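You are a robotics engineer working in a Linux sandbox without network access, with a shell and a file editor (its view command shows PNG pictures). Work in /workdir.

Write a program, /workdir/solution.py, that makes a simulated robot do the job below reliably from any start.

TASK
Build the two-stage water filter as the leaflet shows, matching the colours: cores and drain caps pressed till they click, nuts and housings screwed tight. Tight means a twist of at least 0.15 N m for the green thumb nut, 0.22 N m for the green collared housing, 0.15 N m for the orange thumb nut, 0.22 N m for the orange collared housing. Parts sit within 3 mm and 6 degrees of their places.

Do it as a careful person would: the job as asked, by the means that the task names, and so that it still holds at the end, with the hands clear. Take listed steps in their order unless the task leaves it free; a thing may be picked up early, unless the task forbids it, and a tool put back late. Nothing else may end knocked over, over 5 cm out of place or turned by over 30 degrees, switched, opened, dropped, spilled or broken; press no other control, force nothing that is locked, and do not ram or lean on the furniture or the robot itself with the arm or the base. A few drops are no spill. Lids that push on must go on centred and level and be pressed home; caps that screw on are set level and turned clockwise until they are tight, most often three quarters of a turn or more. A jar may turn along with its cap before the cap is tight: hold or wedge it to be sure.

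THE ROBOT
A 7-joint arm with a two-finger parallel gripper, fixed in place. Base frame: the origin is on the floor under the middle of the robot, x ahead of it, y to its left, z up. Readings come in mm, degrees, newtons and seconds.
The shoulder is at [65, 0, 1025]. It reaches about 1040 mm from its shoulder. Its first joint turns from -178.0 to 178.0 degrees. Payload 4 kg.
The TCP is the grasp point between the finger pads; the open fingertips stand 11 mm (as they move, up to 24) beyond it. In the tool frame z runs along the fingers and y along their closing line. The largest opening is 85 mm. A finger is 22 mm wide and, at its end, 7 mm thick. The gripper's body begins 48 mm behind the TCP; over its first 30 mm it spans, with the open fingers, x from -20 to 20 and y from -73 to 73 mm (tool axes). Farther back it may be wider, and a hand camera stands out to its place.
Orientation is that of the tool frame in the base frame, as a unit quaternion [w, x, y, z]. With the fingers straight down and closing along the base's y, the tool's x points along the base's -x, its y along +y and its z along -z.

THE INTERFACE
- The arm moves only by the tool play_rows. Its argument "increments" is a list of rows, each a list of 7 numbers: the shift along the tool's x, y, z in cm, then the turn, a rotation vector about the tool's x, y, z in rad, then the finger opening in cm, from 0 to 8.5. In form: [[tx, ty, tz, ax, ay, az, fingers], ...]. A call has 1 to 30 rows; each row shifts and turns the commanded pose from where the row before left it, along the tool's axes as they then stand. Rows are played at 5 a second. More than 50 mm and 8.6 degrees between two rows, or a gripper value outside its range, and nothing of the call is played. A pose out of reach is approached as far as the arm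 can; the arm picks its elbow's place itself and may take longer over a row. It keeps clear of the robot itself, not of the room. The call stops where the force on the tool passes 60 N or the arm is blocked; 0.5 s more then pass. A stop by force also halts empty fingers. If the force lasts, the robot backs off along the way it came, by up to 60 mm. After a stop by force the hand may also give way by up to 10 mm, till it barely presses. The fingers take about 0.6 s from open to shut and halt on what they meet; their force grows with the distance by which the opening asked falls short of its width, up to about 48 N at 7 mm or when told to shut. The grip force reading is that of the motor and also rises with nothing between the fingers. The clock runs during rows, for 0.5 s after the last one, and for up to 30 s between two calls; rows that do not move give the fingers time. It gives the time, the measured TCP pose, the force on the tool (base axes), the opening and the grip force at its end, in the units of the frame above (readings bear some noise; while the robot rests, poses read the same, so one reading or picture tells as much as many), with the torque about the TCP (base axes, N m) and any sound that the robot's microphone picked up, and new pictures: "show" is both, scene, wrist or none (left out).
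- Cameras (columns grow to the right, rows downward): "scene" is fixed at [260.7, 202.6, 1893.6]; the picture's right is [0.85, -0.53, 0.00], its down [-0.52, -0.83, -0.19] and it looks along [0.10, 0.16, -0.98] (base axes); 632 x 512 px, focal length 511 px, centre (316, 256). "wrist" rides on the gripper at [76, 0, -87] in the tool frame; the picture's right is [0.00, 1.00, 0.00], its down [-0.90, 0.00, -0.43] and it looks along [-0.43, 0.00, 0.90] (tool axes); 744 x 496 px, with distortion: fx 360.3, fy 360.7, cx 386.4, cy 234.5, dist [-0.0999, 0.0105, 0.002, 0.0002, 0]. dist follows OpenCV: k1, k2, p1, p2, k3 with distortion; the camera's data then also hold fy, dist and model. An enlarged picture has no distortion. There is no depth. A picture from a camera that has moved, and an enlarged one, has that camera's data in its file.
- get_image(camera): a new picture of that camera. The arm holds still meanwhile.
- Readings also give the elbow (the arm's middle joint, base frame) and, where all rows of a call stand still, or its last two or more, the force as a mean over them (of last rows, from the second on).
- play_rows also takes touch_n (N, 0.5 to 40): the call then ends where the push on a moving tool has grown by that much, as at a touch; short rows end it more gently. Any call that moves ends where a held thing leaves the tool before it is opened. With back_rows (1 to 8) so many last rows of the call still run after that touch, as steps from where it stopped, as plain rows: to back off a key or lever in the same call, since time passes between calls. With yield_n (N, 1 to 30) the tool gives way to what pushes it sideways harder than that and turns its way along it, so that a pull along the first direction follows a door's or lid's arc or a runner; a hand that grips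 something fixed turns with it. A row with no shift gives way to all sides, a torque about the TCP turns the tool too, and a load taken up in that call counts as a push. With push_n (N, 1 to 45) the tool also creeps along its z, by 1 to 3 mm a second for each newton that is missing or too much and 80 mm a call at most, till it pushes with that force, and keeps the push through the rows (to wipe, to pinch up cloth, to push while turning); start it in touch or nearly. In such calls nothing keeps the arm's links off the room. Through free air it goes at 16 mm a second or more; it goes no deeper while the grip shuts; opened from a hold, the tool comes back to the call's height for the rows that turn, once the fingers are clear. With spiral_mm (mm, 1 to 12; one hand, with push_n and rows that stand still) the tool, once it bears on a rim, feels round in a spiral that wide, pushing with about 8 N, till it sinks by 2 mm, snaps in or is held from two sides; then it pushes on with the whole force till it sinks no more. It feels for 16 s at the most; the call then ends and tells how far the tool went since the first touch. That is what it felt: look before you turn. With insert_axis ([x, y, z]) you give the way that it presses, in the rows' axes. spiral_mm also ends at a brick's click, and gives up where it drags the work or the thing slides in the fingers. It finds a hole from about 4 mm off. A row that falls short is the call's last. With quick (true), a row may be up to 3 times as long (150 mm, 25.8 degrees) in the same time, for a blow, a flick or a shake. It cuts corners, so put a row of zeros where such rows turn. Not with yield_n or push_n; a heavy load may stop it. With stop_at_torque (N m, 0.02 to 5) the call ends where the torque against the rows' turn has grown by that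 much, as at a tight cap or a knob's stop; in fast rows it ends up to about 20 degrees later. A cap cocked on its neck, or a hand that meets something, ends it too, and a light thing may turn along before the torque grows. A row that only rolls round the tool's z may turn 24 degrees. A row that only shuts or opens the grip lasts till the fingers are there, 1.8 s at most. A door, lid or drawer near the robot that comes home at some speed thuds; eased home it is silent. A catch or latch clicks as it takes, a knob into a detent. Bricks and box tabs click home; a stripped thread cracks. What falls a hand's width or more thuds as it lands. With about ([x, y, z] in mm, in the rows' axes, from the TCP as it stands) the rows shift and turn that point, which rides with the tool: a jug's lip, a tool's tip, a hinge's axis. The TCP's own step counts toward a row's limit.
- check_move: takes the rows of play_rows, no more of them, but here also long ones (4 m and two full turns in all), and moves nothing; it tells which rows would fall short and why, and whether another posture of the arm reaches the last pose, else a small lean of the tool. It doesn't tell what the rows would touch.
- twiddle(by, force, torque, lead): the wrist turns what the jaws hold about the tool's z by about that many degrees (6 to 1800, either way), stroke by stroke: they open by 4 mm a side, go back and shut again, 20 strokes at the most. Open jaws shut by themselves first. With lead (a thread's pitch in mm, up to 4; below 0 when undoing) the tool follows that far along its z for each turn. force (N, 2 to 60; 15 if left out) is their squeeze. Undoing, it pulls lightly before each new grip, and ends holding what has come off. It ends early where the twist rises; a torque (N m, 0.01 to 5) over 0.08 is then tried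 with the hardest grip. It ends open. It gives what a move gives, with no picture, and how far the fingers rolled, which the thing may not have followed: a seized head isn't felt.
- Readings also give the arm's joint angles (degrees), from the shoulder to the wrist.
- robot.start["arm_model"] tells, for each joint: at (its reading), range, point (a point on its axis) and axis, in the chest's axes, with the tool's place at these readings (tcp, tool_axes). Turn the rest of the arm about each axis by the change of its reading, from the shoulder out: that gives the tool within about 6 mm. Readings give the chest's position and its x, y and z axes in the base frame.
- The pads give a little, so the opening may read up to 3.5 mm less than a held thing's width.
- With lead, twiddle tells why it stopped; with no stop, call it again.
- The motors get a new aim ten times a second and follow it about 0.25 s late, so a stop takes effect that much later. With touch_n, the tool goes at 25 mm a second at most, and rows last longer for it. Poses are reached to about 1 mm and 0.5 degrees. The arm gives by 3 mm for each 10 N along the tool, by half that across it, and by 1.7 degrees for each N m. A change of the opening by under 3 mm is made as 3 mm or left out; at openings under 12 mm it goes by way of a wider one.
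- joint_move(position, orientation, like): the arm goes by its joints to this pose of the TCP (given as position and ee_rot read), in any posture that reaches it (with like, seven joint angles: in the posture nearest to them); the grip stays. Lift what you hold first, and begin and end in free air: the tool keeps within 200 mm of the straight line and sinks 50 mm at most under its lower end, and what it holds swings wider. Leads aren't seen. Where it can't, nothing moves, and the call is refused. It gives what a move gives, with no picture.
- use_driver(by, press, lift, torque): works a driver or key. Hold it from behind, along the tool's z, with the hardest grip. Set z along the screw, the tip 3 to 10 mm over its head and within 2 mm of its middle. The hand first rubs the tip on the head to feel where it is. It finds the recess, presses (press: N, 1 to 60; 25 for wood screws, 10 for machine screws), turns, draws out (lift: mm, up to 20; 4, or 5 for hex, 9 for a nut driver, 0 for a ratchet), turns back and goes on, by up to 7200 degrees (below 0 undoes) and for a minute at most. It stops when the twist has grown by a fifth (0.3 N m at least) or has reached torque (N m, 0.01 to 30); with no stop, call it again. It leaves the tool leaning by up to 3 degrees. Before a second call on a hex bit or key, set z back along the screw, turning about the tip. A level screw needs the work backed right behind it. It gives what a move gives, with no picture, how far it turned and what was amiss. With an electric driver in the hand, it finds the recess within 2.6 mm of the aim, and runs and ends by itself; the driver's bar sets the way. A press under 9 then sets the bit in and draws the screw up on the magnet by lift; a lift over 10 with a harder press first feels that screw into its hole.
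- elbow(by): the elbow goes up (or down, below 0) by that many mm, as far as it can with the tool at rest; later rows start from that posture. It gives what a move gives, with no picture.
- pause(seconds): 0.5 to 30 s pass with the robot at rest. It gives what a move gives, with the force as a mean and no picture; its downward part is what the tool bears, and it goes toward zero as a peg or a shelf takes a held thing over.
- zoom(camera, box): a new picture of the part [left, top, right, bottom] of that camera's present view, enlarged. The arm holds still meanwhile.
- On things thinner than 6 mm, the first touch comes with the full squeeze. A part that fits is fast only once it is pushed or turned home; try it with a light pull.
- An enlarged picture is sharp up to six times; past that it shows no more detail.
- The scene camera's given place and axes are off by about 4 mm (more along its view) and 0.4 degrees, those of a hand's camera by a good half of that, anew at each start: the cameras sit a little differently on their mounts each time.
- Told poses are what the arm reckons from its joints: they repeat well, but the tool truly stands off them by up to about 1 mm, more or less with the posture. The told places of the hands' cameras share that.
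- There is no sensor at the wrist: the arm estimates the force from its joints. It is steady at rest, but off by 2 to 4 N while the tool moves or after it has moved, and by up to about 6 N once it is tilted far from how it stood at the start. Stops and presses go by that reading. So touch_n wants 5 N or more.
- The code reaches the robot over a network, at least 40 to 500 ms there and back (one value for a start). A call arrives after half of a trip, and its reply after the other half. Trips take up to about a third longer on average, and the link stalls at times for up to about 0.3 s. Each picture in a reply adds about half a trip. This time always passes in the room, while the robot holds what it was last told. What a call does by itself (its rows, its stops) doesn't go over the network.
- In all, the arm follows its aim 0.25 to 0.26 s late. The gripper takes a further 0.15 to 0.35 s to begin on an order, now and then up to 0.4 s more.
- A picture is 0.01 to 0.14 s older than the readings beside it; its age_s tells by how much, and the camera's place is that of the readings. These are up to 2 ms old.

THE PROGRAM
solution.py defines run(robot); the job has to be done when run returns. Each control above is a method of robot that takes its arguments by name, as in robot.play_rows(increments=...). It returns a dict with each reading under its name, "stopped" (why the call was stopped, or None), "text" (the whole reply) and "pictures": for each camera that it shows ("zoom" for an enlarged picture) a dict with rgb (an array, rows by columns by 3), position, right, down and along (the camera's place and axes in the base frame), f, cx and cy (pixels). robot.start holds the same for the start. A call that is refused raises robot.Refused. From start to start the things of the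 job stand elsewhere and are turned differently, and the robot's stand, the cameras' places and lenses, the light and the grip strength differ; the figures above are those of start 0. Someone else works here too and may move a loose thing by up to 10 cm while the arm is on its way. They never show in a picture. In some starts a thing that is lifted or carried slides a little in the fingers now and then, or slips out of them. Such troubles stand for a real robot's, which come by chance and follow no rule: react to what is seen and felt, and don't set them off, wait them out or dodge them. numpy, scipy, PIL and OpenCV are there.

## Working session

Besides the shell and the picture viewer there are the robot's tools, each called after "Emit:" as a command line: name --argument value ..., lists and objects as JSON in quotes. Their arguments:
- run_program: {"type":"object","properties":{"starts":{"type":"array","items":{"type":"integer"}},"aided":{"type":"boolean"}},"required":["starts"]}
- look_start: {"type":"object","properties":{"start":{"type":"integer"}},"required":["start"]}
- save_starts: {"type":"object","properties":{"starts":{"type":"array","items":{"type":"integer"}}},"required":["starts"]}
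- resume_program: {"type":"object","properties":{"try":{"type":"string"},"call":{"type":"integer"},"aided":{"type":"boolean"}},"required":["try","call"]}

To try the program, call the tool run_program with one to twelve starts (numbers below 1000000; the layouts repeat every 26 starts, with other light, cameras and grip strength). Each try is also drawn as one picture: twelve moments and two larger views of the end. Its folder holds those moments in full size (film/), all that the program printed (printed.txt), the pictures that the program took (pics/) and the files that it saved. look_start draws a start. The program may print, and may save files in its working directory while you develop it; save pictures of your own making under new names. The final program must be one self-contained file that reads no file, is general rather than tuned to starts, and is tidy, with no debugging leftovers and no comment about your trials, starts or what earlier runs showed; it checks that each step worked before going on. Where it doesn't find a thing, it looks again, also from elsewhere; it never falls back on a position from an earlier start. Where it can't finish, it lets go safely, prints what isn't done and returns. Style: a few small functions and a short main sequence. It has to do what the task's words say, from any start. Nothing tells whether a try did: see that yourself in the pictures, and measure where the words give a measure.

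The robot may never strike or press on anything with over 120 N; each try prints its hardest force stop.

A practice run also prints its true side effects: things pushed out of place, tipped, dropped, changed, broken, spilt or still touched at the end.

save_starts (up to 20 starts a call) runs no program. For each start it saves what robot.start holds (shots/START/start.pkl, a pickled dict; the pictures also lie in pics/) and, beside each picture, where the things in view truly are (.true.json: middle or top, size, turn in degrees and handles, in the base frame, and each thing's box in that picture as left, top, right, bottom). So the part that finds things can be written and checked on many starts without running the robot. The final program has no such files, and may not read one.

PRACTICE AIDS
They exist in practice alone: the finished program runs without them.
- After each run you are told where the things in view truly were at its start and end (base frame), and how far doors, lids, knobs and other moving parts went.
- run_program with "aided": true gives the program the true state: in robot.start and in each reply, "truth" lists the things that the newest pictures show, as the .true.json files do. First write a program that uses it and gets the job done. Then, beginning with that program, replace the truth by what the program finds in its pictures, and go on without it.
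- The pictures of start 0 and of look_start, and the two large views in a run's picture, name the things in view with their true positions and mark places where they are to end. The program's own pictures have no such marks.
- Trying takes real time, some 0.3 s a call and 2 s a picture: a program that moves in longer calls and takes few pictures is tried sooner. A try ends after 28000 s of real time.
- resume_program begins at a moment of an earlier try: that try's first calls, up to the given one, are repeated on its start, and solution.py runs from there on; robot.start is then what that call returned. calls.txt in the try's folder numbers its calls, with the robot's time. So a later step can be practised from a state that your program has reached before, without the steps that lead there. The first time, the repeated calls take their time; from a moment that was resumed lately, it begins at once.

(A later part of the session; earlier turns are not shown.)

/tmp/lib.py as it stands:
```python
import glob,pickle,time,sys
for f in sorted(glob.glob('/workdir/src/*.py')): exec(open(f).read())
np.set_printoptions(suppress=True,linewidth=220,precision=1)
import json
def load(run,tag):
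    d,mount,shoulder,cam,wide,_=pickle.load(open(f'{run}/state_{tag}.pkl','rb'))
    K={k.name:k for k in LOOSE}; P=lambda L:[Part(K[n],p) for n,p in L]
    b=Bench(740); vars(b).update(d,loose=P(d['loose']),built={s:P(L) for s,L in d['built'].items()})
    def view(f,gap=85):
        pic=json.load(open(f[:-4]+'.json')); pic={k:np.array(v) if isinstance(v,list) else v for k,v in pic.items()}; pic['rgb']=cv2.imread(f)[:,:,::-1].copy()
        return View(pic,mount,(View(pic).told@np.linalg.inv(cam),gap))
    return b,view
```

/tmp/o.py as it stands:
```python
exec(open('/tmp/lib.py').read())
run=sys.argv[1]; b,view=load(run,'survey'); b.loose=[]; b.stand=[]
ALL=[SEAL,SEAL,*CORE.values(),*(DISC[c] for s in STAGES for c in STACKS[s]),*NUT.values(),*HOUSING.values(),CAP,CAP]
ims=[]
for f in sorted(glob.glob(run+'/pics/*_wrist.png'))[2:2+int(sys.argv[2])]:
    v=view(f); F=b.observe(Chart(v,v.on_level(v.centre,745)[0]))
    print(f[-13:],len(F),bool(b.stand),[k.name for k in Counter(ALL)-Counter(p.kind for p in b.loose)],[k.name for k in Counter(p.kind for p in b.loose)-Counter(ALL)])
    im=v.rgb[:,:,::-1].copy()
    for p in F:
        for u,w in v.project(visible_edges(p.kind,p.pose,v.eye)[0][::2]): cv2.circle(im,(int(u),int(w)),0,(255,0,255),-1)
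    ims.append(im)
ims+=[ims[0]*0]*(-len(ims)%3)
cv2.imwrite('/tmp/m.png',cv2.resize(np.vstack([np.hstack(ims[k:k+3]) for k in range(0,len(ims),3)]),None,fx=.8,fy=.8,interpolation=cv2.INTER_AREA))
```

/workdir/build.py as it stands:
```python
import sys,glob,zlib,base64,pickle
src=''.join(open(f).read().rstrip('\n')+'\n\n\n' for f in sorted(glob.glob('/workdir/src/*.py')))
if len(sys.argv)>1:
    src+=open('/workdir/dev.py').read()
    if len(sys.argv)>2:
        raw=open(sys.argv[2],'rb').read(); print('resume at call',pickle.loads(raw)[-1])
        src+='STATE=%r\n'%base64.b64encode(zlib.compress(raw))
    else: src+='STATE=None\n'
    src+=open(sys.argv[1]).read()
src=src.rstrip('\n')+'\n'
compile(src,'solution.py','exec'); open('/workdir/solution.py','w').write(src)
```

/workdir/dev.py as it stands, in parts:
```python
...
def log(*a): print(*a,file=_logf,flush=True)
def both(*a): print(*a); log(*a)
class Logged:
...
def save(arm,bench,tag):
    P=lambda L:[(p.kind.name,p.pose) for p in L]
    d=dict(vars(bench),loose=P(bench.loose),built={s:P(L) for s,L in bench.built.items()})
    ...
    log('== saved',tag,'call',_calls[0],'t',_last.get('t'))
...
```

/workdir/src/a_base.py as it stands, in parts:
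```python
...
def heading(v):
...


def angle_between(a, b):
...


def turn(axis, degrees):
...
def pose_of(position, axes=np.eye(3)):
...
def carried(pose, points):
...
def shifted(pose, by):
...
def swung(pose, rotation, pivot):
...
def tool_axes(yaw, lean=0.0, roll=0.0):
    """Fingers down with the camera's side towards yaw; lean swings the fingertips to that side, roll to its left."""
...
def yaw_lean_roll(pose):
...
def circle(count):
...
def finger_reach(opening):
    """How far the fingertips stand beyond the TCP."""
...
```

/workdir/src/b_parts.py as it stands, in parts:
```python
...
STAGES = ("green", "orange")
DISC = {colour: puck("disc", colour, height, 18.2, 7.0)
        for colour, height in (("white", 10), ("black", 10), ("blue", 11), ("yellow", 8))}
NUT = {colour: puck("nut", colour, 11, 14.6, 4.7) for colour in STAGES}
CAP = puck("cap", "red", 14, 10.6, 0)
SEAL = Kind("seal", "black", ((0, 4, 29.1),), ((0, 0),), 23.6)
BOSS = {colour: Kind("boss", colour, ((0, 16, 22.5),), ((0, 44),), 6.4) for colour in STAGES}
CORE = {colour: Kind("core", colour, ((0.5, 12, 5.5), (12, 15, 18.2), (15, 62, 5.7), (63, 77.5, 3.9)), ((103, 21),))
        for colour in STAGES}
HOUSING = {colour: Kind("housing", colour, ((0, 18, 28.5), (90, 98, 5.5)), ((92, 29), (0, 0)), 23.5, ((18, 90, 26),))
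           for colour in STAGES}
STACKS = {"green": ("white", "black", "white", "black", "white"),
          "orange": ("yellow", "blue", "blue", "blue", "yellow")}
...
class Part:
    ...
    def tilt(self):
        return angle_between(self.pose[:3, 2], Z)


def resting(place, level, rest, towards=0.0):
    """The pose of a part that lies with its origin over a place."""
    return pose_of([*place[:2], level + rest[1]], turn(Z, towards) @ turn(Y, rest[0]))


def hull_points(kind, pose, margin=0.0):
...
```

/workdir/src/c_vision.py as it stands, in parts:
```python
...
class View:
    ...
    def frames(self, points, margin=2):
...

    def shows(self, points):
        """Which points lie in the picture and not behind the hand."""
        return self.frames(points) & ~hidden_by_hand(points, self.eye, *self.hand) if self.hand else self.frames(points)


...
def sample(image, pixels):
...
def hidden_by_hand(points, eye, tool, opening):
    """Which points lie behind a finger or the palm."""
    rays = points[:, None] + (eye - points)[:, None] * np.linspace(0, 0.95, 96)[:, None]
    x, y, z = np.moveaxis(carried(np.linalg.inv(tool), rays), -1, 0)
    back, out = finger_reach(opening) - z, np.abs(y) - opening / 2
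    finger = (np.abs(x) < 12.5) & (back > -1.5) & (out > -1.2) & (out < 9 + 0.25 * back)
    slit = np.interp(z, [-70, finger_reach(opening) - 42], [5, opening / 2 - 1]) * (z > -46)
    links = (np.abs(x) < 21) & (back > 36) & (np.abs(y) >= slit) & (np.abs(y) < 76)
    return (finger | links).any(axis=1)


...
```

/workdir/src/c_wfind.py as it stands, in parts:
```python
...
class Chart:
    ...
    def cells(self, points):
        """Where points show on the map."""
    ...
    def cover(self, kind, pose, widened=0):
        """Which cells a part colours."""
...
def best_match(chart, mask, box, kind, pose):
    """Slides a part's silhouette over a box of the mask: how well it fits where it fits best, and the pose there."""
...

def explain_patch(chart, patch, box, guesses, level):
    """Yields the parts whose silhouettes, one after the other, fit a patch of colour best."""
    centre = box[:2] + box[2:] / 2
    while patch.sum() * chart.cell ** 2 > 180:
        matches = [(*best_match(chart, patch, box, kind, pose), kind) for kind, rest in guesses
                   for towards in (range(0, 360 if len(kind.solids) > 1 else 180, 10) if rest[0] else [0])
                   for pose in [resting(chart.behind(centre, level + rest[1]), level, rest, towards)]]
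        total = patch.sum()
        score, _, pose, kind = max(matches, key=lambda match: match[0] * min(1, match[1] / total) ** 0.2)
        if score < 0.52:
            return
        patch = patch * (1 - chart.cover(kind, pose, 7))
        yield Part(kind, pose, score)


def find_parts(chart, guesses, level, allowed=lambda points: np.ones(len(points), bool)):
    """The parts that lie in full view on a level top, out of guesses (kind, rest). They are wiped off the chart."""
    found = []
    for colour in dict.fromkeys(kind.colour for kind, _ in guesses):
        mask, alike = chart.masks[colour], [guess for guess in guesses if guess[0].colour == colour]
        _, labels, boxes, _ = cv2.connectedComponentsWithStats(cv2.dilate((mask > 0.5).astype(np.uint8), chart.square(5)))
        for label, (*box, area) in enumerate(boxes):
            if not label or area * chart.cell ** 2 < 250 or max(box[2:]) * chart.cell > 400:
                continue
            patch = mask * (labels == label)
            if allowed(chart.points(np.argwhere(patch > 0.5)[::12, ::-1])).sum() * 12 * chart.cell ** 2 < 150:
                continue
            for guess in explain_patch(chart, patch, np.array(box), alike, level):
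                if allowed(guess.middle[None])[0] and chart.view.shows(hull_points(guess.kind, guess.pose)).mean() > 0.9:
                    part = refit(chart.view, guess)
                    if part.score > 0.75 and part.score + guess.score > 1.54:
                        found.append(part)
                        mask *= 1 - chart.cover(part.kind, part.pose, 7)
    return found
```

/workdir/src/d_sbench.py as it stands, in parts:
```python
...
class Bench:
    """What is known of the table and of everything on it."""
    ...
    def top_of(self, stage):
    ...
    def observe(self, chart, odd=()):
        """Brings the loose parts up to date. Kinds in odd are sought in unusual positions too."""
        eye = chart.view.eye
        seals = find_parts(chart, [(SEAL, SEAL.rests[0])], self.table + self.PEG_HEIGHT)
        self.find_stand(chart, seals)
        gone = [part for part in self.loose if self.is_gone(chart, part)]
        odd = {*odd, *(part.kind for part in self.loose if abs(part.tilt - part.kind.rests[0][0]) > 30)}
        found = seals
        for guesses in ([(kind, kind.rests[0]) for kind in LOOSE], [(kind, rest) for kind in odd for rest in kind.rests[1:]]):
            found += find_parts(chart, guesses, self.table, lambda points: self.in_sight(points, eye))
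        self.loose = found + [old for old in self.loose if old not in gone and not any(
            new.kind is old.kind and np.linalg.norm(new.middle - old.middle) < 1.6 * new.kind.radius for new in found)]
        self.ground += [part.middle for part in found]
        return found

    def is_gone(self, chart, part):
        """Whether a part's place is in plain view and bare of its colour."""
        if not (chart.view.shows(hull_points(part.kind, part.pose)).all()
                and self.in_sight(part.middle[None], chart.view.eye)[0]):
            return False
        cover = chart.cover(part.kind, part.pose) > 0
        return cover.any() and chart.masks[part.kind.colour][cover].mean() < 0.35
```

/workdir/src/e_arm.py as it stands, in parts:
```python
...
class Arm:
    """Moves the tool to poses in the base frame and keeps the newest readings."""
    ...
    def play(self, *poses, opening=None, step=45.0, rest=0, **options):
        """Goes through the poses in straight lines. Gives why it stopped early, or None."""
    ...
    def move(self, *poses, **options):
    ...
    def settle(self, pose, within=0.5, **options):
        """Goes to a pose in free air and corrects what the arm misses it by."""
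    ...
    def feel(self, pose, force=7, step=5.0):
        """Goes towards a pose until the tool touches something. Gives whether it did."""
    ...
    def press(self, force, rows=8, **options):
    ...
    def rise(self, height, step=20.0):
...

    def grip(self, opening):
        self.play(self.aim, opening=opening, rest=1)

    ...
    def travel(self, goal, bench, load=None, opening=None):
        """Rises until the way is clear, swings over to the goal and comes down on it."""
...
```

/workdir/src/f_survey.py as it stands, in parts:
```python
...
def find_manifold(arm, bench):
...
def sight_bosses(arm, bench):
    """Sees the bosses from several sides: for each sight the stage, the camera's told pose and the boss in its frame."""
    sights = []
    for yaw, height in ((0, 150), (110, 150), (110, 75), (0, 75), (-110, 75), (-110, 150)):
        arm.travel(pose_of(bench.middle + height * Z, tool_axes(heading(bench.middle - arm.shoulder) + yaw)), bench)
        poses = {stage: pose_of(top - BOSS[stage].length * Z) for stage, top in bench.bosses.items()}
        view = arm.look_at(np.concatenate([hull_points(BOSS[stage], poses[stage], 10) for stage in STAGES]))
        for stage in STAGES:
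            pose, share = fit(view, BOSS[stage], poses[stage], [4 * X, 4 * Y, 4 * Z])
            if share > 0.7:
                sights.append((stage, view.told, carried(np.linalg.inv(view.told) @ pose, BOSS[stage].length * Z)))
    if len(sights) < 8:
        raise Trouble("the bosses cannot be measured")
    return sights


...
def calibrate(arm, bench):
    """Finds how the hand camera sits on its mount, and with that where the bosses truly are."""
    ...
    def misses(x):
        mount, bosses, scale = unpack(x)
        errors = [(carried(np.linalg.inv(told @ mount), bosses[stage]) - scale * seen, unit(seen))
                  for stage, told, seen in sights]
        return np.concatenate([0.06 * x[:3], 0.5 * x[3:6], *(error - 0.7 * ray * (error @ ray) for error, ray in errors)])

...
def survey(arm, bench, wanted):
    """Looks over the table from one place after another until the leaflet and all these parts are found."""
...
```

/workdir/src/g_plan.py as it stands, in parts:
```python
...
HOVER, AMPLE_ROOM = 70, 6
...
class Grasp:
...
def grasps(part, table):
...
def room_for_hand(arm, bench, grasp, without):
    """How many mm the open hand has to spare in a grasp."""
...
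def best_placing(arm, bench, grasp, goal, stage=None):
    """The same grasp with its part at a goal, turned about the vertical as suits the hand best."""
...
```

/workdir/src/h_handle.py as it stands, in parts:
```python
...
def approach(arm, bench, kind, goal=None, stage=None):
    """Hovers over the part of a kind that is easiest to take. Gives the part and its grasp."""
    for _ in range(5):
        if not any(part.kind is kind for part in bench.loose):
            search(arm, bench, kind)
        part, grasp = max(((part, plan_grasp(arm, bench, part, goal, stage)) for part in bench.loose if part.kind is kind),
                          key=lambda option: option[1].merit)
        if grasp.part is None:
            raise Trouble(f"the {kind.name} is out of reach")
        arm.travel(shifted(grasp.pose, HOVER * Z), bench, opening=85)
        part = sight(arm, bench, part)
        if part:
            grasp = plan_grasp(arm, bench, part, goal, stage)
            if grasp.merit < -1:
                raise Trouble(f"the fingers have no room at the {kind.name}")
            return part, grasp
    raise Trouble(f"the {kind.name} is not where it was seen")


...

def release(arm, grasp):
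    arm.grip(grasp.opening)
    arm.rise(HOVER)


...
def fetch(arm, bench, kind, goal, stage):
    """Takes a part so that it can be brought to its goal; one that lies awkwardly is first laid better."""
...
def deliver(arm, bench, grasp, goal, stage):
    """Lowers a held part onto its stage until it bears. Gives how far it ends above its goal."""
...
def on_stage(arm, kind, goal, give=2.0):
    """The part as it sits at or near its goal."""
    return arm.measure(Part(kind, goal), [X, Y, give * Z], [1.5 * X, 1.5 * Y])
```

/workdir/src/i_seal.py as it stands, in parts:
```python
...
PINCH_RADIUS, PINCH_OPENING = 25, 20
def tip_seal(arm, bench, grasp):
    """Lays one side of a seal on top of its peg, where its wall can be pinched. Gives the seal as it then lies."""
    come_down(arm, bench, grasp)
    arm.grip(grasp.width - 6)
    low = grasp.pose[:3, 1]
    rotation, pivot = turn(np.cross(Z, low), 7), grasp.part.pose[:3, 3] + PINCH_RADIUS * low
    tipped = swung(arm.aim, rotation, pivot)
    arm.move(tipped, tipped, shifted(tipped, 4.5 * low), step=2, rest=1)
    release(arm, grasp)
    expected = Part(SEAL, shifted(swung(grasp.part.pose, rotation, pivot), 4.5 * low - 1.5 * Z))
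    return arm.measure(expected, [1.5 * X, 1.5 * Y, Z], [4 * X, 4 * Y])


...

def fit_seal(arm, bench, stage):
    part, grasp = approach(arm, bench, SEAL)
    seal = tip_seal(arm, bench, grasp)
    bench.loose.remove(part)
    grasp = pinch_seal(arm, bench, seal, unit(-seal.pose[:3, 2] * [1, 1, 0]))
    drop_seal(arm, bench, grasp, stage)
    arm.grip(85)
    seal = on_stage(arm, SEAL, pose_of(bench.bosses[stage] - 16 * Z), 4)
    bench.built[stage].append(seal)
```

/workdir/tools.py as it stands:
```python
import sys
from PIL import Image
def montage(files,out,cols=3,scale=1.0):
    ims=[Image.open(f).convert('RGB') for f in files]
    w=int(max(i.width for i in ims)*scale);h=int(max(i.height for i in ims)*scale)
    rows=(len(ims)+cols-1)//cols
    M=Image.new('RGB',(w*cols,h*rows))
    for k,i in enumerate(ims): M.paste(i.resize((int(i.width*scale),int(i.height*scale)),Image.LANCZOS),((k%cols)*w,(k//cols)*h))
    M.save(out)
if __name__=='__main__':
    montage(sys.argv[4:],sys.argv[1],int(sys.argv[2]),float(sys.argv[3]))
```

View /tmp/m.png

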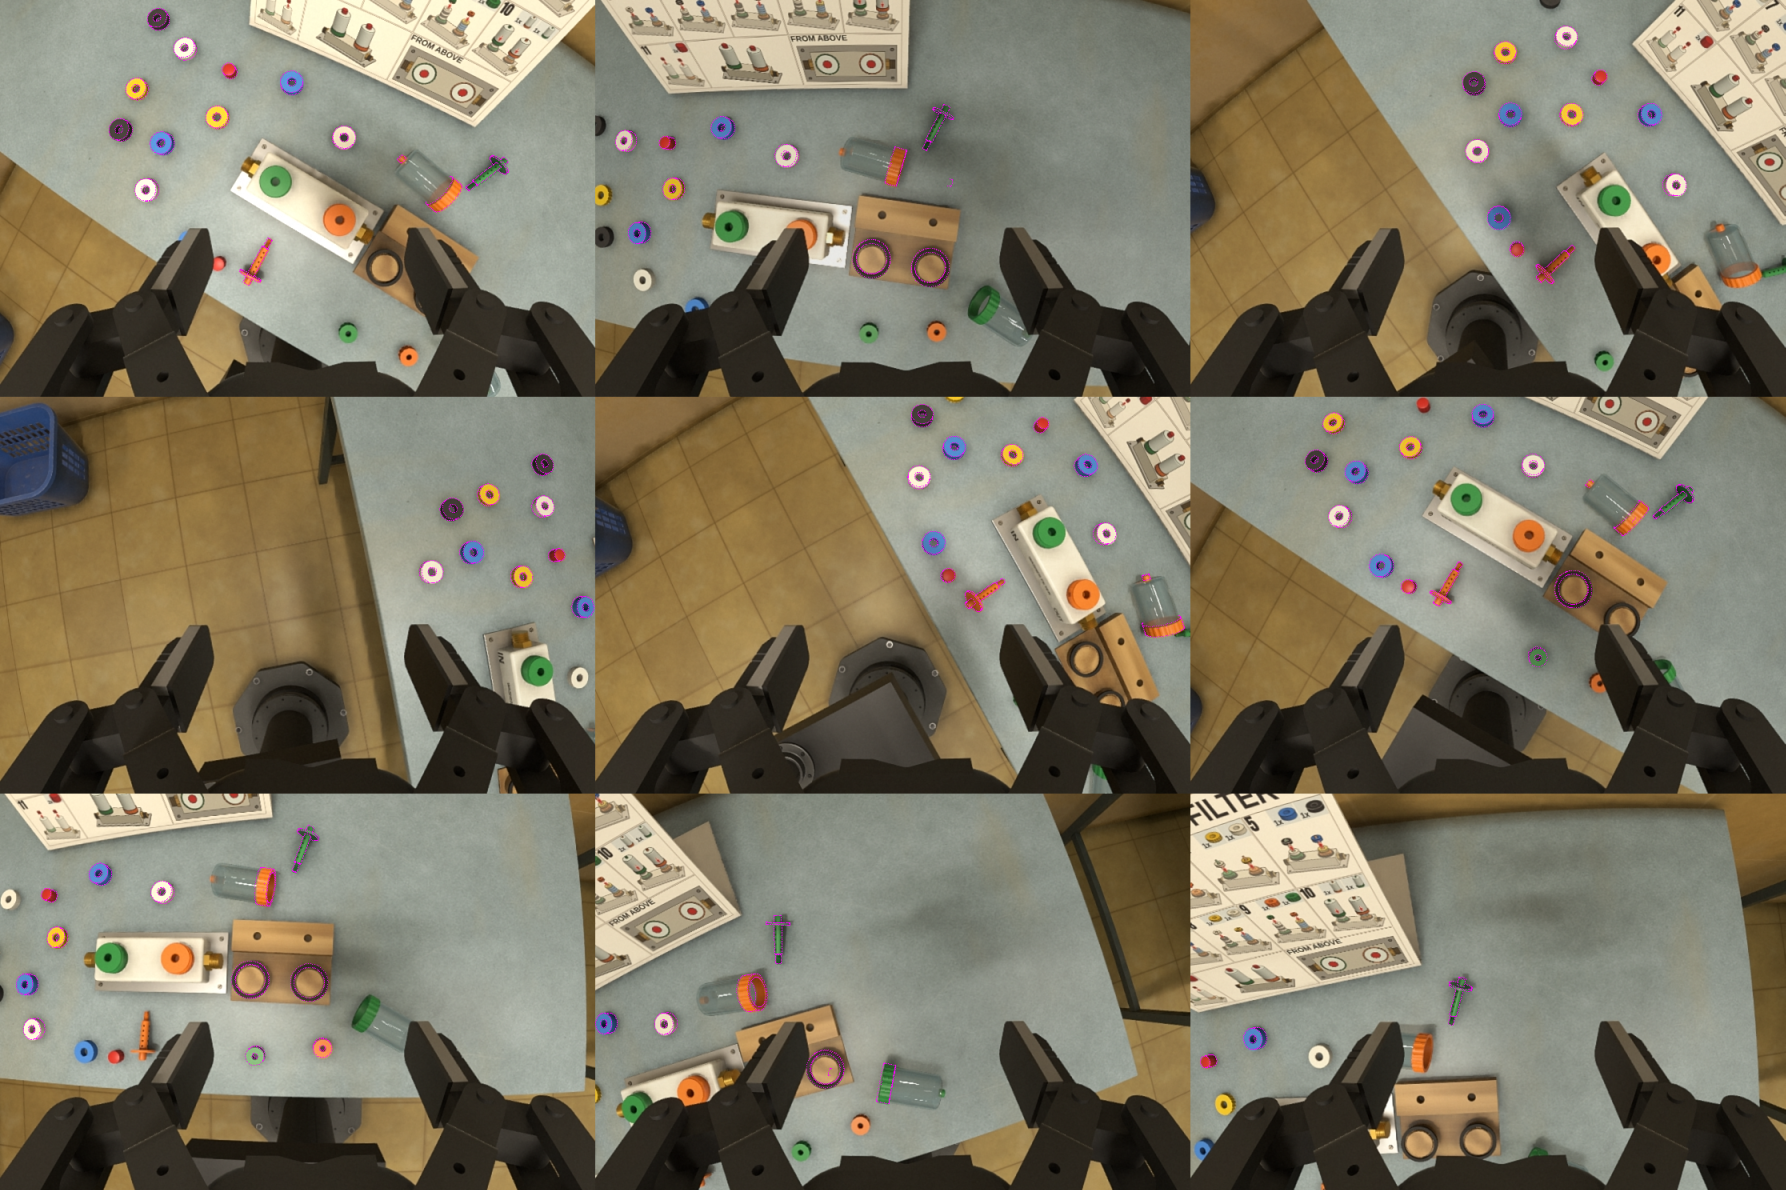

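```bash
cd /workdir; python3 - <<'E'
def sub(p,*pairs):
    s=open(p).read()
    for a,b in zip(pairs[::2],pairs[1::2]):
        assert a in s,(p,a)
        s=s.replace(a,b)
    open(p,'w').write(s)
open('/workdir/ed.py','w').write('''def sub(p,*pairs):
    p='/workdir/'+p; s=open(p).read()
    for a,b in zip(pairs[::2],pairs[1::2]):
        assert a in s,(p,a)
        s=s.replace(a,b)
    open(p,'w').write(s)
def cut(p,first,last,new):
    p='/workdir/'+p; s=open(p).read(); a=s.index(first); b=s.index(last,a+1) if last else len(s)
    open(p,'w').write(s[:a]+new+s[b:])
''')
from ed import *
sub('src/c_vision.py','* (z > -46)','* (z > -50)',
'''    def shows(self, points):
        """Which points lie in the picture and not behind the hand."""
        return self.frames(points) & ~hidden_by_hand(points, self.eye, *self.hand) if self.hand else self.frames(points)
''','''    def shows(self, points, margin=2):
        """Which points lie in the picture and not behind the hand."""
        return self.frames(points, margin) & ~hidden_by_hand(points, self.eye, *self.hand)
''')
sub('src/c_wfind.py','''def explain_patch(chart, patch, box, guesses, level):
    """Yields the parts whose silhouettes, one after the other, fit a patch of colour best."""''','''def explain_patch(chart, mask, patch, box, guesses, level):
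    """Yields the parts whose silhouettes, one after the other, fit a patch of a mask best."""''',
'best_match(chart, patch, box, kind, pose), kind)','best_match(chart, mask, box, kind, pose), kind)',
'        patch = patch * (1 - chart.cover(kind, pose, 7))\n','        mask, patch = (image * (1 - chart.cover(kind, pose, 7)) for image in (mask, patch))\n',
'explain_patch(chart, patch, np.array(box)','explain_patch(chart, mask, patch, np.array(box)',
'''                    if part.score > 0.75 and part.score + guess.score > 1.54:''','''                    if part.score > 0.75 and part.score + guess.score > 1.54 and not any(map(part.overlaps, found)):''')
sub('src/b_parts.py','''        return angle_between(self.pose[:3, 2], Z)
''','''        return angle_between(self.pose[:3, 2], Z)

    def overlaps(self, other):
        """Whether the two must be one and the same part."""
        reach = max(1.6 * self.kind.radius, self.kind.length)
        return other.kind is self.kind and np.linalg.norm(other.middle - self.middle) < reach
''')
sub('src/d_sbench.py','''[old for old in self.loose if old not in gone and not any(
            new.kind is old.kind and np.linalg.norm(new.middle - old.middle) < 1.6 * new.kind.radius for new in found)]''','''[old for old in self.loose if old not in gone and not any(map(old.overlaps, found))]''',
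'shows(hull_points(part.kind, part.pose)).all()','shows(hull_points(part.kind, part.pose), 50).all()')
sub('src/f_survey.py','''    for yaw, height in ((0, 150), (110, 150), (110, 75), (0, 75), (-110, 75), (-110, 150)):
        arm.travel(pose_of(bench.middle + height * Z, tool_axes(heading(bench.middle - arm.shoulder) + yaw)), bench)
''','''    for yaw, height, aside in ((0, 260, 0), (100, 170, 45), (100, 70, -25), (0, 70, 0), (-100, 70, -25), (-100, 170, 45),
                               (0, 150, -80), (0, 150, 80)):
        axes = tool_axes(heading(bench.middle - arm.shoulder) + yaw)
        arm.travel(pose_of(bench.middle + height * Z + aside * axes[:, 1 if yaw == 0 else 0], axes), bench)
''','len(sights) < 8','len(sights) < 10','error - 0.7 * ray','error - 0.88 * ray')
sub('src/i_seal.py','    arm.move(tipped, tipped, shifted','    arm.play(tipped, tipped, shifted',
'''    arm.grip(85)
    seal = on_stage(arm, SEAL, pose_of(bench.bosses[stage] - 16 * Z), 4)
''','''    seal = press_seal(arm, bench, stage)
''','''def fit_seal(''','''def press_seal(arm, bench, stage):
    """Pushes a seal down its boss with a fingertip on either side. Gives the seal as it then sits."""
    seat = pose_of(bench.bosses[stage] - BOSS[stage].length * Z)
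    pose = pose_of(seat[:3, 3] + (SEAL.length + finger_reach(50)) * Z, tool_axes(yaw_lean_roll(arm.pose)[0]))
    arm.settle(shifted(pose, 22 * Z), opening=50)
    arm.feel(shifted(pose, -2 * Z), force=12, step=3)
    arm.rise(HOVER)
    arm.grip(85)
    return on_stage(arm, SEAL, seat, 3)


def fit_seal(''')
sub('src/h_handle.py','[1.5 * X, 1.5 * Y])','[give * X, give * Y])')
E
python3 /tmp/o.py runs/017_start5 9
cat > exp.py <<'E'
ALL=[SEAL,SEAL,*CORE.values(),*(DISC[c] for s in STAGES for c in STACKS[s]),*NUT.values(),*HOUSING.values(),CAP,CAP]
def over(arm,bench,s,kind,goal,along,opening):
    pose=pose_of(goal[:3,3]+(along+finger_reach(opening))*Z,tool_axes(0))
    g=best_placing(arm,bench,Grasp(Part(kind,goal),pose,opening,opening),goal,s)
    arm.travel(shifted(g.pose,(bench.top_of(s)-goal[2,3]-along+25)*Z),bench,opening=opening)
    return g
def run(robot):
    robot=Logged(robot)
    arm,bench=Arm(robot),Bench(740)
    find_manifold(arm,bench); calibrate(arm,bench)
    both(bench.bosses,arm.mount[:3,3],np.degrees(Rotation.from_matrix(arm.mount[:3,:3]).as_rotvec())*10)
    survey(arm,bench,ALL); both(len(bench.loose)); save(arm,bench,'survey')
    try:
        for s in STAGES:
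            fit_seal(arm,bench,s); save(arm,bench,'seal'+s)
        for s in STAGES:
            goal=pose_of(bench.bosses[s]-12*Z); K=CORE[s]
            g=fetch(arm,bench,K,goal,s); short=deliver(arm,bench,g,goal,s); release(arm,g)
            bench.built[s].append(Part(K,goal))
            g=over(arm,bench,s,K,goal,15,17); on_stage(arm,K,goal)
            arm.settle(shifted(g.pose,60*Z)); arm.feel(shifted(g.pose,-2*Z))
            for f in (25,45):
                arm.sounds=[]; arm.press(f)
                if 'snap' in ''.join(arm.sounds): break
            arm.rise(30); arm.rise(70); on_stage(arm,K,goal); save(arm,bench,'core'+s)
        for k in range(5):
            for s in STAGES:
                K=DISC[STACKS[s][k]]; goal=pose_of(bench.bosses[s]+(3+sum(DISC[c].length for c in STACKS[s][:k]))*Z)
                g=fetch(arm,bench,K,goal,s); short=deliver(arm,bench,g,goal,s); release(arm,g)
                p=on_stage(arm,K,goal); bench.built[s].append(Part(K,goal)); both(s,K.name,'short %.1f'%short,p.pose[:3,3]-goal[:3,3],'%.1f %.2f'%(p.tilt,p.score))
            save(arm,bench,f'disc{k}')
    except Trouble as e: both(e)
E
python3 build.py exp.py
```

```text
026_wrist.png 14 False ['black seal', 'blue disc', 'orange nut', 'green housing', 'red cap'] []
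029_wrist.png 12 True ['blue disc', 'green housing', 'red cap'] []
032_wrist.png 12 True ['green housing'] []
035_wrist.png 9 True ['green housing'] []
037_wrist.png 11 True ['green housing'] []
040_wrist.png 14 True ['green housing'] []
043_wrist.png 12 True ['green housing'] []
046_wrist.png 7 True [] []
048_wrist.png 3 True [] []
```

Emit:
run_program --starts '[0,5]'

```text
start 0: the program ran to its end; ended at 142 s after 77 calls; force stops 0; side effects: filter b seal is still touched; picture: runs/018_start0/film.png
truly, at the start (base frame, mm): housing seal middle [605.0, 243.0, 760.0], turned -39.0 degrees; white felt pad middle [243.0, 544.0, 745.0], turned 120.0 degrees; black carbon disc middle [223.0, 736.0, 745.0], turned -144.0 degrees; white felt pad middle [219.0, 644.0, 745.0], turned 17.0 degrees; black carbon disc middle [186.0, 502.0, 745.0], turned 137.0 degrees; white felt pad middle [255.0, 398.0, 745.0], turned -39.0 degrees; housing seal middle [677.0, 185.0, 760.0], turned -39.0 degrees; yellow strainer disc middle [70.0, 609.0, 744.0], turned -139.0 degrees; blue softener ring middle [88.0, 697.0, 746.0], turned 117.0 degrees; blue softener ring middle [319.0, 726.0, 746.0], turned -118.0 degrees; blue softener ring middle [390.0, 567.0, 746.0], turned -130.0 degrees; yellow strainer disc middle [427.0, 620.0, 744.0], turned -119.0 degrees; green core tube middle [338.0, 336.0, 752.0], turned 160.0 degrees; green thumb nut middle [471.0, 536.0, 745.0], turned -48.0 degrees; green collared housing middle [787.0, 122.0, 768.0], turned -3.0 degrees; red drain cap middle [768.0, 353.0, 747.0], turned -109.0 degrees
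truly, at the end (base frame, mm): housing seal middle [447.0, 452.0, 786.0], turned -34.0 degrees; white felt pad middle [243.0, 544.0, 745.0], turned 120.0 degrees; black carbon disc middle [223.0, 736.0, 745.0], turned -144.0 degrees; white felt pad middle [219.0, 644.0, 745.0], turned 17.0 degrees; black carbon disc middle [186.0, 502.0, 745.0], turned 137.0 degrees; white felt pad middle [255.0, 398.0, 745.0], turned -39.0 degrees; housing seal middle [676.0, 184.0, 760.0], turned -47.0 degrees; yellow strainer disc middle [70.0, 609.0, 744.0], turned -139.0 degrees; blue softener ring middle [88.0, 697.0, 746.0], turned 117.0 degrees; blue softener ring middle [319.0, 726.0, 746.0], turned -118.0 degrees; blue softener ring middle [390.0, 567.0, 746.0], turned -130.0 degrees; yellow strainer disc middle [427.0, 620.0, 744.0], turned -119.0 degrees; green core tube middle [338.0, 336.0, 752.0], turned 160.0 degrees; green thumb nut middle [471.0, 536.0, 745.0], turned -48.0 degrees; green collared housing middle [787.0, 122.0, 768.0], turned -3.0 degrees; red drain cap middle [768.0, 353.0, 747.0], turned -109.0 degrees
{'green': array([448.1, 451.3, 799.9]), 'orange': array([523.1, 376.3, 799.9])} [ 2.   0.6 -1.6] [-1.6  1.  -1.9]
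20
the fingers missed the seal's wall

start 5: the program ran to its end; ended at 275 s after 137 calls; force stops 0; side effects: none; picture: runs/018_start5/film.png
truly, at the start (base frame, mm): housing seal middle [457.0, 93.0, 760.0], turned -92.0 degrees; white felt pad middle [364.0, 484.0, 745.0], turned -54.0 degrees; black carbon disc middle [622.0, 635.0, 745.0], turned -25.0 degrees; white felt pad middle [599.0, 559.0, 745.0], turned -35.0 degrees; black carbon disc middle [425.0, 580.0, 745.0], turned -83.0 degrees; white felt pad middle [602.0, 251.0, 745.0], turned 176.0 degrees; housing seal middle [454.0, 1.0, 760.0], turned -92.0 degrees; yellow strainer disc middle [498.0, 595.0, 744.0], turned 88.0 degrees; blue softener ring middle [637.0, 370.0, 746.0], turned -172.0 degrees; blue softener ring middle [332.0, 377.0, 746.0], turned 5.0 degrees; blue softener ring middle [443.0, 503.0, 746.0], turned -87.0 degrees; yellow strainer disc middle [526.0, 446.0, 744.0], turned -7.0 degrees; green core tube middle [673.0, 17.0, 752.0], turned 93.0 degrees; green thumb nut middle [337.0, 85.0, 745.0], turned 163.0 degrees; green collared housing middle [390.0, -120.0, 768.0], turned -118.0 degrees; red drain cap middle [603.0, 470.0, 747.0], turned 78.0 degrees
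truly, at the end (base frame, mm): housing seal middle [485.0, 304.0, 792.0], turned -93.0 degrees; white felt pad middle [364.0, 484.0, 745.0], turned -54.0 degrees; black carbon disc middle [622.0, 635.0, 745.0], turned -25.0 degrees; white felt pad middle [599.0, 559.0, 745.0], turned -35.0 degrees; black carbon disc middle [425.0, 580.0, 745.0], turned -83.0 degrees; white felt pad middle [602.0, 251.0, 745.0], turned 176.0 degrees; housing seal middle [485.0, 198.0, 797.0], turned -90.0 degrees; yellow strainer disc middle [498.0, 595.0, 744.0], turned 88.0 degrees; blue softener ring middle [637.0, 370.0, 746.0], turned -172.0 degrees; blue softener ring middle [332.0, 377.0, 746.0], turned 5.0 degrees; blue softener ring middle [443.0, 503.0, 746.0], turned -87.0 degrees; yellow strainer disc middle [526.0, 446.0, 744.0], turned -7.0 degrees; green core tube middle [485.0, 303.0, 827.0], turned -9.0 degrees; green thumb nut middle [337.0, 85.0, 745.0], turned 163.0 degrees; green collared housing middle [390.0, -120.0, 768.0], turned -118.0 degrees; red drain cap middle [603.0, 470.0, 747.0], turned 78.0 degrees
{'green': array([484.1, 304.7, 800.1]), 'orange': array([484.2, 198.9, 800.1])} [-1.  2. -4.] [-0.5  5.3 -0. ]
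20
the arm stopped in row 3: the held thing left the tool; the commanded pose is now the measured one
```

```bash
cd /workdir; cat > L <<'E'
#!/bin/bash
# L run from [to]  : compact log
f=$(ls -d runs/$1*|head -1)/log.txt
sed -n "/${2:-saved survey}/,/${3:-zzzz}/p" $f | sed -E 's/ +/ /g; s/ q \[[^]]*\]//; s/; the commanded pose.*measured one//; s/ play / p/; s/F \[[^]]*\] //; s/stopped in row/row/' | cut -c1-${W:-130}
E
chmod +x L; ./L 018_start0 'drop_seal' | tail -32; ./L 018_start5 | grep -v '^ [0-9]* p[0-9]* t'
```

```text
 53 p5 t 105.6 [430.1, 472.1, 895.0] gap 16.3 0.0 
 54 p5 t 107.2 [447.4, 451.5, 830.7] gap 50.4 0.0 
 55 p2 t 108.3 [448.4, 451.1, 830.9] gap 50.4 0.1 
 56 p9 {'touch_n': 12} t 110.7 [448.3, 451.2, 808.8] gap 50.4 0.5 
 57 p5 t 112.3 [448.1, 450.8, 877.0] gap 50.4 0.1 
 58 p2 t 113.8 [448.1, 450.9, 877.0] gap 85.1 0.0 
 fit 20 black seal [448. 451.5 784.5] tilt 0.2 moved [-0.1 0.2 0.6] 0.2deg share 0.72
== saved sealgreen call 59 t 113.8
 > approach black seal
 60 p16 t 118.0 [678.6, 183.8, 846.3] gap 85.1 0.2 
 > sight
 fit 21 black seal [676.8 185.9 758. ] tilt 0.0 moved [ 0.3 -0. 0.1] 0.0deg share 1.00
 < approach merit 5.3 ylr [80. -0. -0.] held [ 0. 0. 17.8] cpu 1.2
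 > tip_seal
 63 p11 t 122.7 [677.4, 186.2, 821.4] gap 69.2 0.0 
 64 p2 t 123.7 [677.5, 186.2, 821.5] gap 69.2 0.1 
 65 p2 t 124.8 [677.5, 186.2, 821.5] gap 69.2 0.1 
 66 p2 t 125.8 [676.4, 185.9, 821.1] gap 69.2 0.1 
 67 p10 {'touch_n': 8} t 128.4 [676.4, 185.7, 775.5] gap 69.2 0.1 
 68 p2 t 129.9 [676.2, 186.2, 775.6] gap 58.0 27.8 
 69 p7 t 131.0 [679.0, 185.5, 779.3] gap 55.7 15.4 row 4: the held thing left the tool 
 70 p2 t 132.4 [679.0, 185.5, 779.0] gap 69.5 0.1 
 71 p5 t 134.1 [679.2, 185.1, 849.5] gap 69.5 0.1 
 fit 22 black seal [678. 185.4 758.4] tilt 0.2 moved [-3.4 0.4 -1.1] 6.8deg share 1.00
 > pinch_seal
 73 p4 t 135.8 [653.3, 190.6, 798.1] gap 19.9 0.1 
 74 p2 t 136.8 [653.8, 191.5, 797.8] gap 19.9 0.0 
 75 p12 {'touch_n': 6} t 139.5 [654.8, 191.4, 785.0] gap 19.9 0.1 row 10: TOUCH 
 76 p2 t 140.5 [653.5, 191.1, 785.0] gap 19.9 0.1 
 77 p2 t 142.3 [653.5, 191.2, 785.7] gap 0.0 38.3 
 ! pinch_seal the fingers missed the seal's wall
the fingers missed the seal's wall
== saved survey call 38 t 96.5
 > approach black seal
 > sight
 fit 17 black seal [455.6 94.2 758.2] tilt 0.0 moved [ 0.1 -0.1 0.1] 0.0deg share 1.00
 < approach merit 6.0 ylr [10. 0. -0.] held [ 0. 0. 17.8] cpu 2.2
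 > tip_seal
 45 p10 {'touch_n': 8} t 112.1 [455.5, 94.2, 776.3] gap 69.2 0.1 
 fit 18 black seal [456.8 90.8 759. ] tilt 5.5 moved [ 0.4 1.2 -0.8] 1.5deg share 1.00
 > pinch_seal
 54 p12 {'touch_n': 6} t 127.8 [452.4, 115.2, 784.9] gap 20.3 0.1 row 10: TOUCH 
 < pinch_seal merit -100.0 ylr [10.9 -0.3 -0.2] held [ 0.2 24.9 24.5] cpu 0.0
 > drop_seal green
 fit 19 black seal [482.6 305.7 824.3] tilt 1.9 moved [-1.3 0.3 -0.4] 1.7deg share 0.99
 64 p6 {'touch_n': 6} t 143.9 [480.3, 326.4, 824.8] gap 7.3 47.8 row 6: TOUCH 
 70 p9 {'touch_n': 12} t 154.3 [484.5, 305.3, 815.8] gap 49.9 0.1 row 9: TOUCH 
 fit 20 black seal [484.1 304.9 790.6] tilt 0.6 moved [0. 0.2 6.6] 0.6deg share 0.78
== saved sealgreen call 73 t 158.0
 > approach black seal
 > sight
 fit 21 black seal [454. 2.6 758.2] tilt 0.0 moved [0.2 0.1 0.2] 0.0deg share 1.00
 < approach merit 1.8 ylr [50. -6. -0.] held [ 1.2 0. 18.9] cpu 2.3
 > tip_seal
 81 p10 {'touch_n': 8} t 174.0 [454.9, 3.5, 776.8] gap 64.0 0.1 
 fit 22 black seal [457.4 -0.6 758.9] tilt 7.7 moved [-0.1 -0.2 -0.9] 1.2deg share 1.00
 > pinch_seal
 89 p12 {'touch_n': 6} t 187.1 [440.8, 17.4, 784.9] gap 19.5 0.2 row 9: TOUCH 
 < pinch_seal merit -100.0 ylr [42.5 0.2 -0.1] held [-0.1 25. 24.4] cpu 0.0
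 > drop_seal orange
 fit 23 black seal [483.9 199.8 823.9] tilt 6.2 moved [-0.3 0.7 -2. ] 6.2deg share 0.99
 99 p6 {'touch_n': 6} t 203.0 [468.3, 215.7, 824.4] gap 7.5 48.3 row 6: TOUCH 
 105 p9 {'touch_n': 12} t 212.8 [484.6, 198.8, 821.3] gap 49.1 0.7 row 8: TOUCH 
 fit 24 black seal [484. 198.8 794.8] tilt 7.8 moved [-0.3 -0.1 10.7] 7.8deg share 1.00
== saved sealorange call 108 t 216.3
 > fetch green core green
 > approach green core green
 > sight
 fit 25 green core [708.9 5.2 760.8] tilt 102.0 moved [-0. -0.2 -0.2] 1.0deg share 0.95
 < approach merit 4.6 ylr [159.1 -24. -0. ] held [-37.2 0. 25.8] cpu 1.6
 > take
 116 p10 {'touch_n': 8} t 232.9 [667.5, 21.0, 769.4] gap 22.4 0.0 
 < fetch merit 4.6 ylr [159.3 -24.1 -0.2] held [-37.2 -0. 25.8] cpu 1.6
 > deliver green
 > in_hand
 fit 26 green core [484.5 303.2 820.4] tilt 0.5 moved [ 1.4 -0.2 0.8] 0.3deg share 0.94
 < in_hand merit 4.6 ylr [129.8 77.6 -0.2] held [-36.7 0.9 24.6] cpu 0.1
 125 p4 {'touch_n': 7} t 249.2 [495.2, 290.9, 831.5] gap 11.7 48.1 row 4: TOUCH 
 < deliver 2.5
 fit 27 green core [484.5 304.8 792.7] tilt 0.5 moved [0.4 0.1 4.6] 0.5deg share 0.90
 134 p13 {'touch_n': 7} t 268.6 [484.8, 305.1, 828.4] gap 17.2 0.0 row 13: TOUCH 
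 135 p9 {'push_n': 25} t 271.3 [485.3, 305.2, 827.8] gap 17.7 1.2 
 136 p9 {'push_n': 45} t 273.9 [485.2, 304.8, 826.8] gap 16.4 11.1 snap
the arm row 3: the held thing left the tool
```

```bash
cd /workdir; python3 tools.py /tmp/m.png 5 0.5 runs/018_start0/fit_02[0-9].jpg runs/018_start5/fit_01[789].jpg runs/018_start5/fit_02[0-9].jpg
```

```text
(no output)
```

View /tmp/m.png

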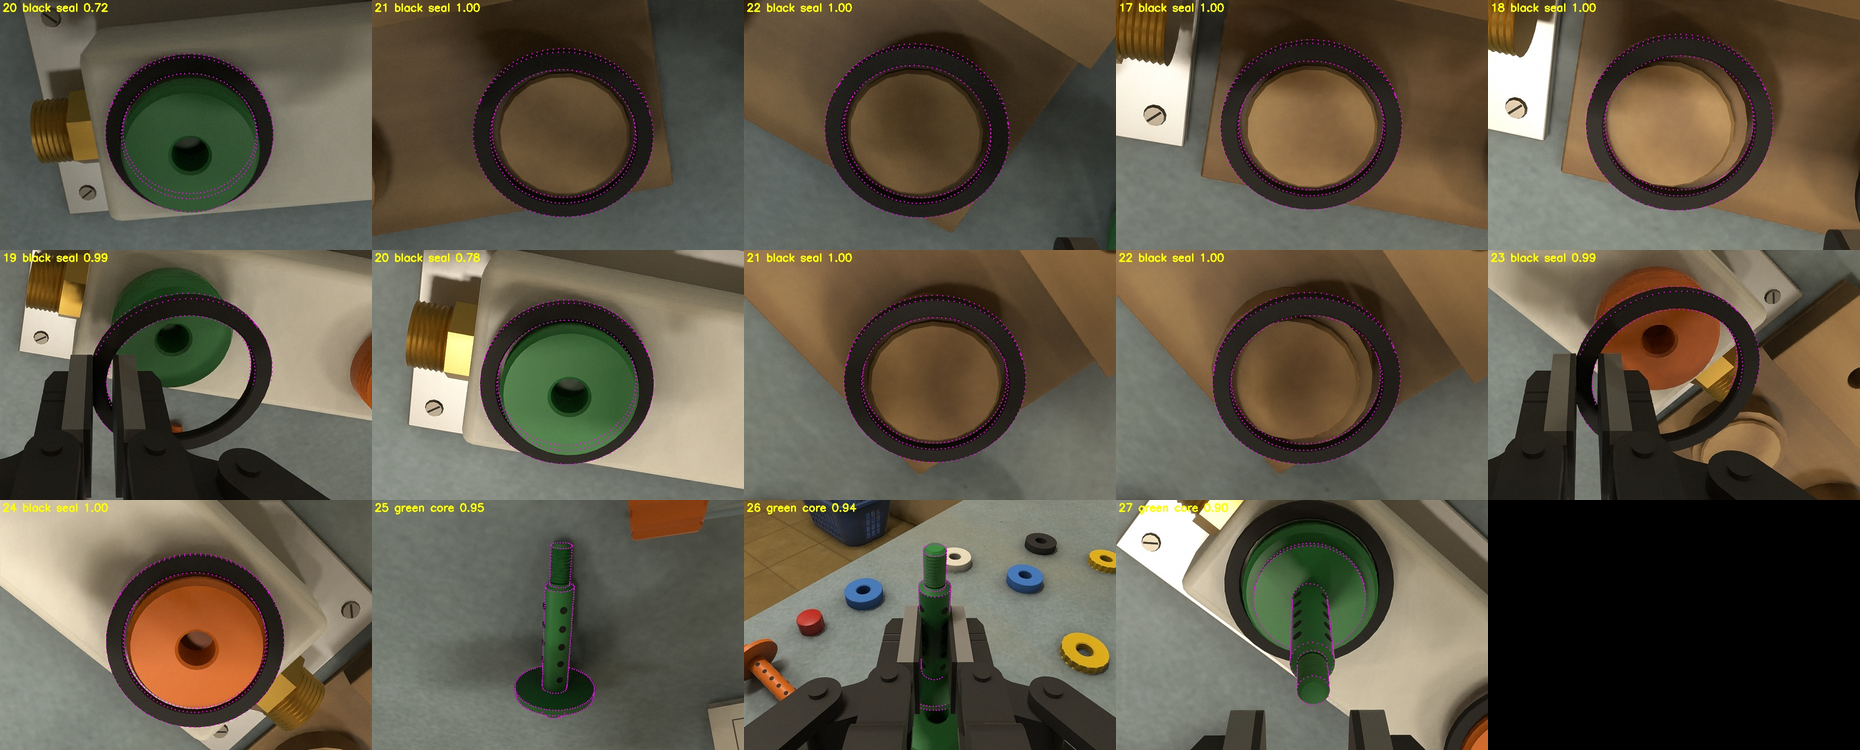

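```bash
cd /workdir; cat > /tmp/q.py <<'E'
exec(open('/tmp/lib.py').read())
b,view=load('runs/018_start5','sealgreen')
class A: shoulder=np.array([60,0,1025.]); pose=pose_of([454,2,846],tool_axes(10))
print(np.array(b.stand),b.pegs)
p=next(p for p in b.loose if p.kind is SEAL); print([ (q.kind.name,q.middle) for q in b.loose if np.linalg.norm(q.middle-p.middle)<130])
print([(int(yaw_lean_roll(g.pose)[0]),round(float(room_for_hand(A,b,g,p)),1)) for g in grasps(p,740) if g.strain==0])
E
python3 /tmp/q.py; ./L 018_start5 'saved sealgreen' 'pinch_seal'
```

```text
[[481.4  48.5  88.4  81.   66.    0.  746.1]
 [521.4  47.3  88.4  81.   26.    0.  765.1]
 [453.1   3.3   0.    0.    0.   25.  761.1]
 [455.7  95.1   0.    0.    0.   25.  761.1]] [array([453.1,   3.3, 758.1]), array([455.7,  95.1, 758.1])]
[('green housing', array([426.6, -47.1, 767.4])), ('black seal', array([453.1,   3.3, 760.1])), ('orange nut', array([350.3, -19.6, 745.6]))]
[(0, -20.0), (10, -13.9), (20, -8.9), (29, -3.5), (39, 0.9), (49, 0.7), (59, -1.8), (70, -2.9), (80, -2.8), (90, -1.9), (100, -6.6), (110, -12.2), (120, -17.4), (130, -21.7), (140, -25.4), (150, -24.7), (160, -100.0), (170, -100.0), (180, -100.0), (190, -100.0), (200, -100.0), (210, -3.5), (220, 0.9), (230, 0.7), (239, -1.8), (250, -2.9), (260, -2.8), (270, -1.9), (-80, -6.6), (-70, -12.2), (-59, -17.4), (-50, -21.7), (-40, -25.4), (-30, -24.7), (-20, -24.5), (-10, -24.4)]
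== saved sealgreen call 73 t 158.0
 > approach black seal
 74 p19 t 163.6 [453.3, 3.3, 847.6] gap 85.3 0.0 
 > sight
 fit 21 black seal [454. 2.6 758.2] tilt 0.0 moved [0.2 0.1 0.2] 0.0deg share 1.00
 < approach merit 1.8 ylr [50. -6. -0.] held [ 1.2 0. 18.9] cpu 2.3
 > tip_seal
 77 p3 t 167.6 [454.1, 1.7, 822.6] gap 64.0 0.0 
 78 p2 t 168.8 [454.3, 3.3, 822.8] gap 64.0 0.0 
 79 p2 t 170.0 [454.1, 3.0, 821.6] gap 64.0 0.1 
 80 p2 t 171.2 [454.5, 3.3, 822.1] gap 64.0 0.1 
 81 p10 {'touch_n': 8} t 174.0 [454.9, 3.5, 776.8] gap 64.0 0.1 
 82 p2 t 175.6 [454.8, 3.4, 777.0] gap 58.0 27.9 
 83 p7 t 177.8 [459.9, -1.0, 780.3] gap 56.7 21.1 
 84 p2 t 179.4 [459.9, -0.9, 780.4] gap 64.7 0.1 
 85 p5 t 181.2 [460.4, -0.8, 850.6] gap 64.7 0.1 
 fit 22 black seal [457.4 -0.6 758.9] tilt 7.7 moved [-0.1 -0.2 -0.9] 1.2deg share 1.00
 > pinch_seal
```

```bash
cd /workdir; python3 - <<'E'
from ed import *
sub('src/c_wfind.py','''                    if part.score > 0.75 and part.score + guess.score > 1.54 and not any(map(part.overlaps, found)):''','''                    if part.score > 0.75 and part.score + guess.score > 1.54 and right_way_round(chart, part) \\
                            and not any(map(part.overlaps, found)):''',
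'''def find_parts(''','''def right_way_round(chart, part):
    """Only its nipple tells on which side of its collar a housing's glass lies, if the collar is seen edge on."""
    if not part.kind.glass or angle_between(chart.view.eye - part.middle, part.pose[:3, 2]) > 112:
        return True
    nipple = carried(part.pose, (part.kind.length - 3) * Z) + np.concatenate([2 * circle(6), 6 * circle(10)])
    return sample(chart.masks[part.kind.colour], chart.cells(nipple)).max() > 0.4


def find_parts(''')
sub('src/e_arm.py','''    def grip(self''','''    def withdraw(self, height):
        """Rises with empty fingers, past the stop that may come as they part from a thing."""
        goal = shifted(self.pose, height * Z)
        if self.play(goal, step=25.0, rest=1):
            self.move(goal, step=25.0, rest=1)
        self.aim = self.pose

    def grip(self''')
sub('src/h_handle.py','''    arm.grip(grasp.opening)
    arm.rise(HOVER)''','''    arm.grip(grasp.opening)
    arm.withdraw(HOVER)''')
cut('src/i_seal.py','    rotation, pivot = turn','    release(arm, grasp)','''    pivot = grasp.part.pose[:3, 3] + PINCH_RADIUS * low
    way = [shifted(swung(arm.aim, turn(np.cross(Z, low), angle), pivot), shift * low)
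           for angle, shift in ((3.5, 0), (7, 1.5), (7, 4.5))]
    if arm.play(*way):
        arm.play(way[-1])
''')
sub('src/i_seal.py','''    expected = Part(SEAL, shifted(swung(grasp.part.pose, rotation, pivot), 4.5 * low - 1.5 * Z))
''','''    expected = Part(SEAL, shifted(swung(grasp.part.pose, turn(np.cross(Z, low), 6), pivot), 3.5 * low - 2 * Z))
''','''    arm.feel(shifted(pose, -2 * Z), force=12, step=3)
    arm.rise(HOVER)
''','''    arm.feel(pose, step=3)
    for force in (12, 25, 42):
        if arm.pose[2, 3] > pose[2, 3] + 0.8:
            arm.press(force)
    arm.withdraw(HOVER)
''','''    part, grasp = approach(arm, bench, SEAL)
    seal = tip_seal(arm, bench, grasp)
''','''    for _ in range(5):
        part, grasp = approach(arm, bench, SEAL)
        seal = tip_seal(arm, bench, grasp)
        if seal.tilt > 4:
            break
''')
sub('exp.py','arm.rise(30); arm.rise(70)','arm.withdraw(100)')
E
python3 /tmp/o.py runs/018_start5 9 | tail -4; python3 build.py exp.py
```

```text
045_wrist.png 14 True ['green housing'] []
048_wrist.png 12 True ['green housing'] []
051_wrist.png 6 True ['green housing'] []
054_wrist.png 3 True ['green housing'] []
```

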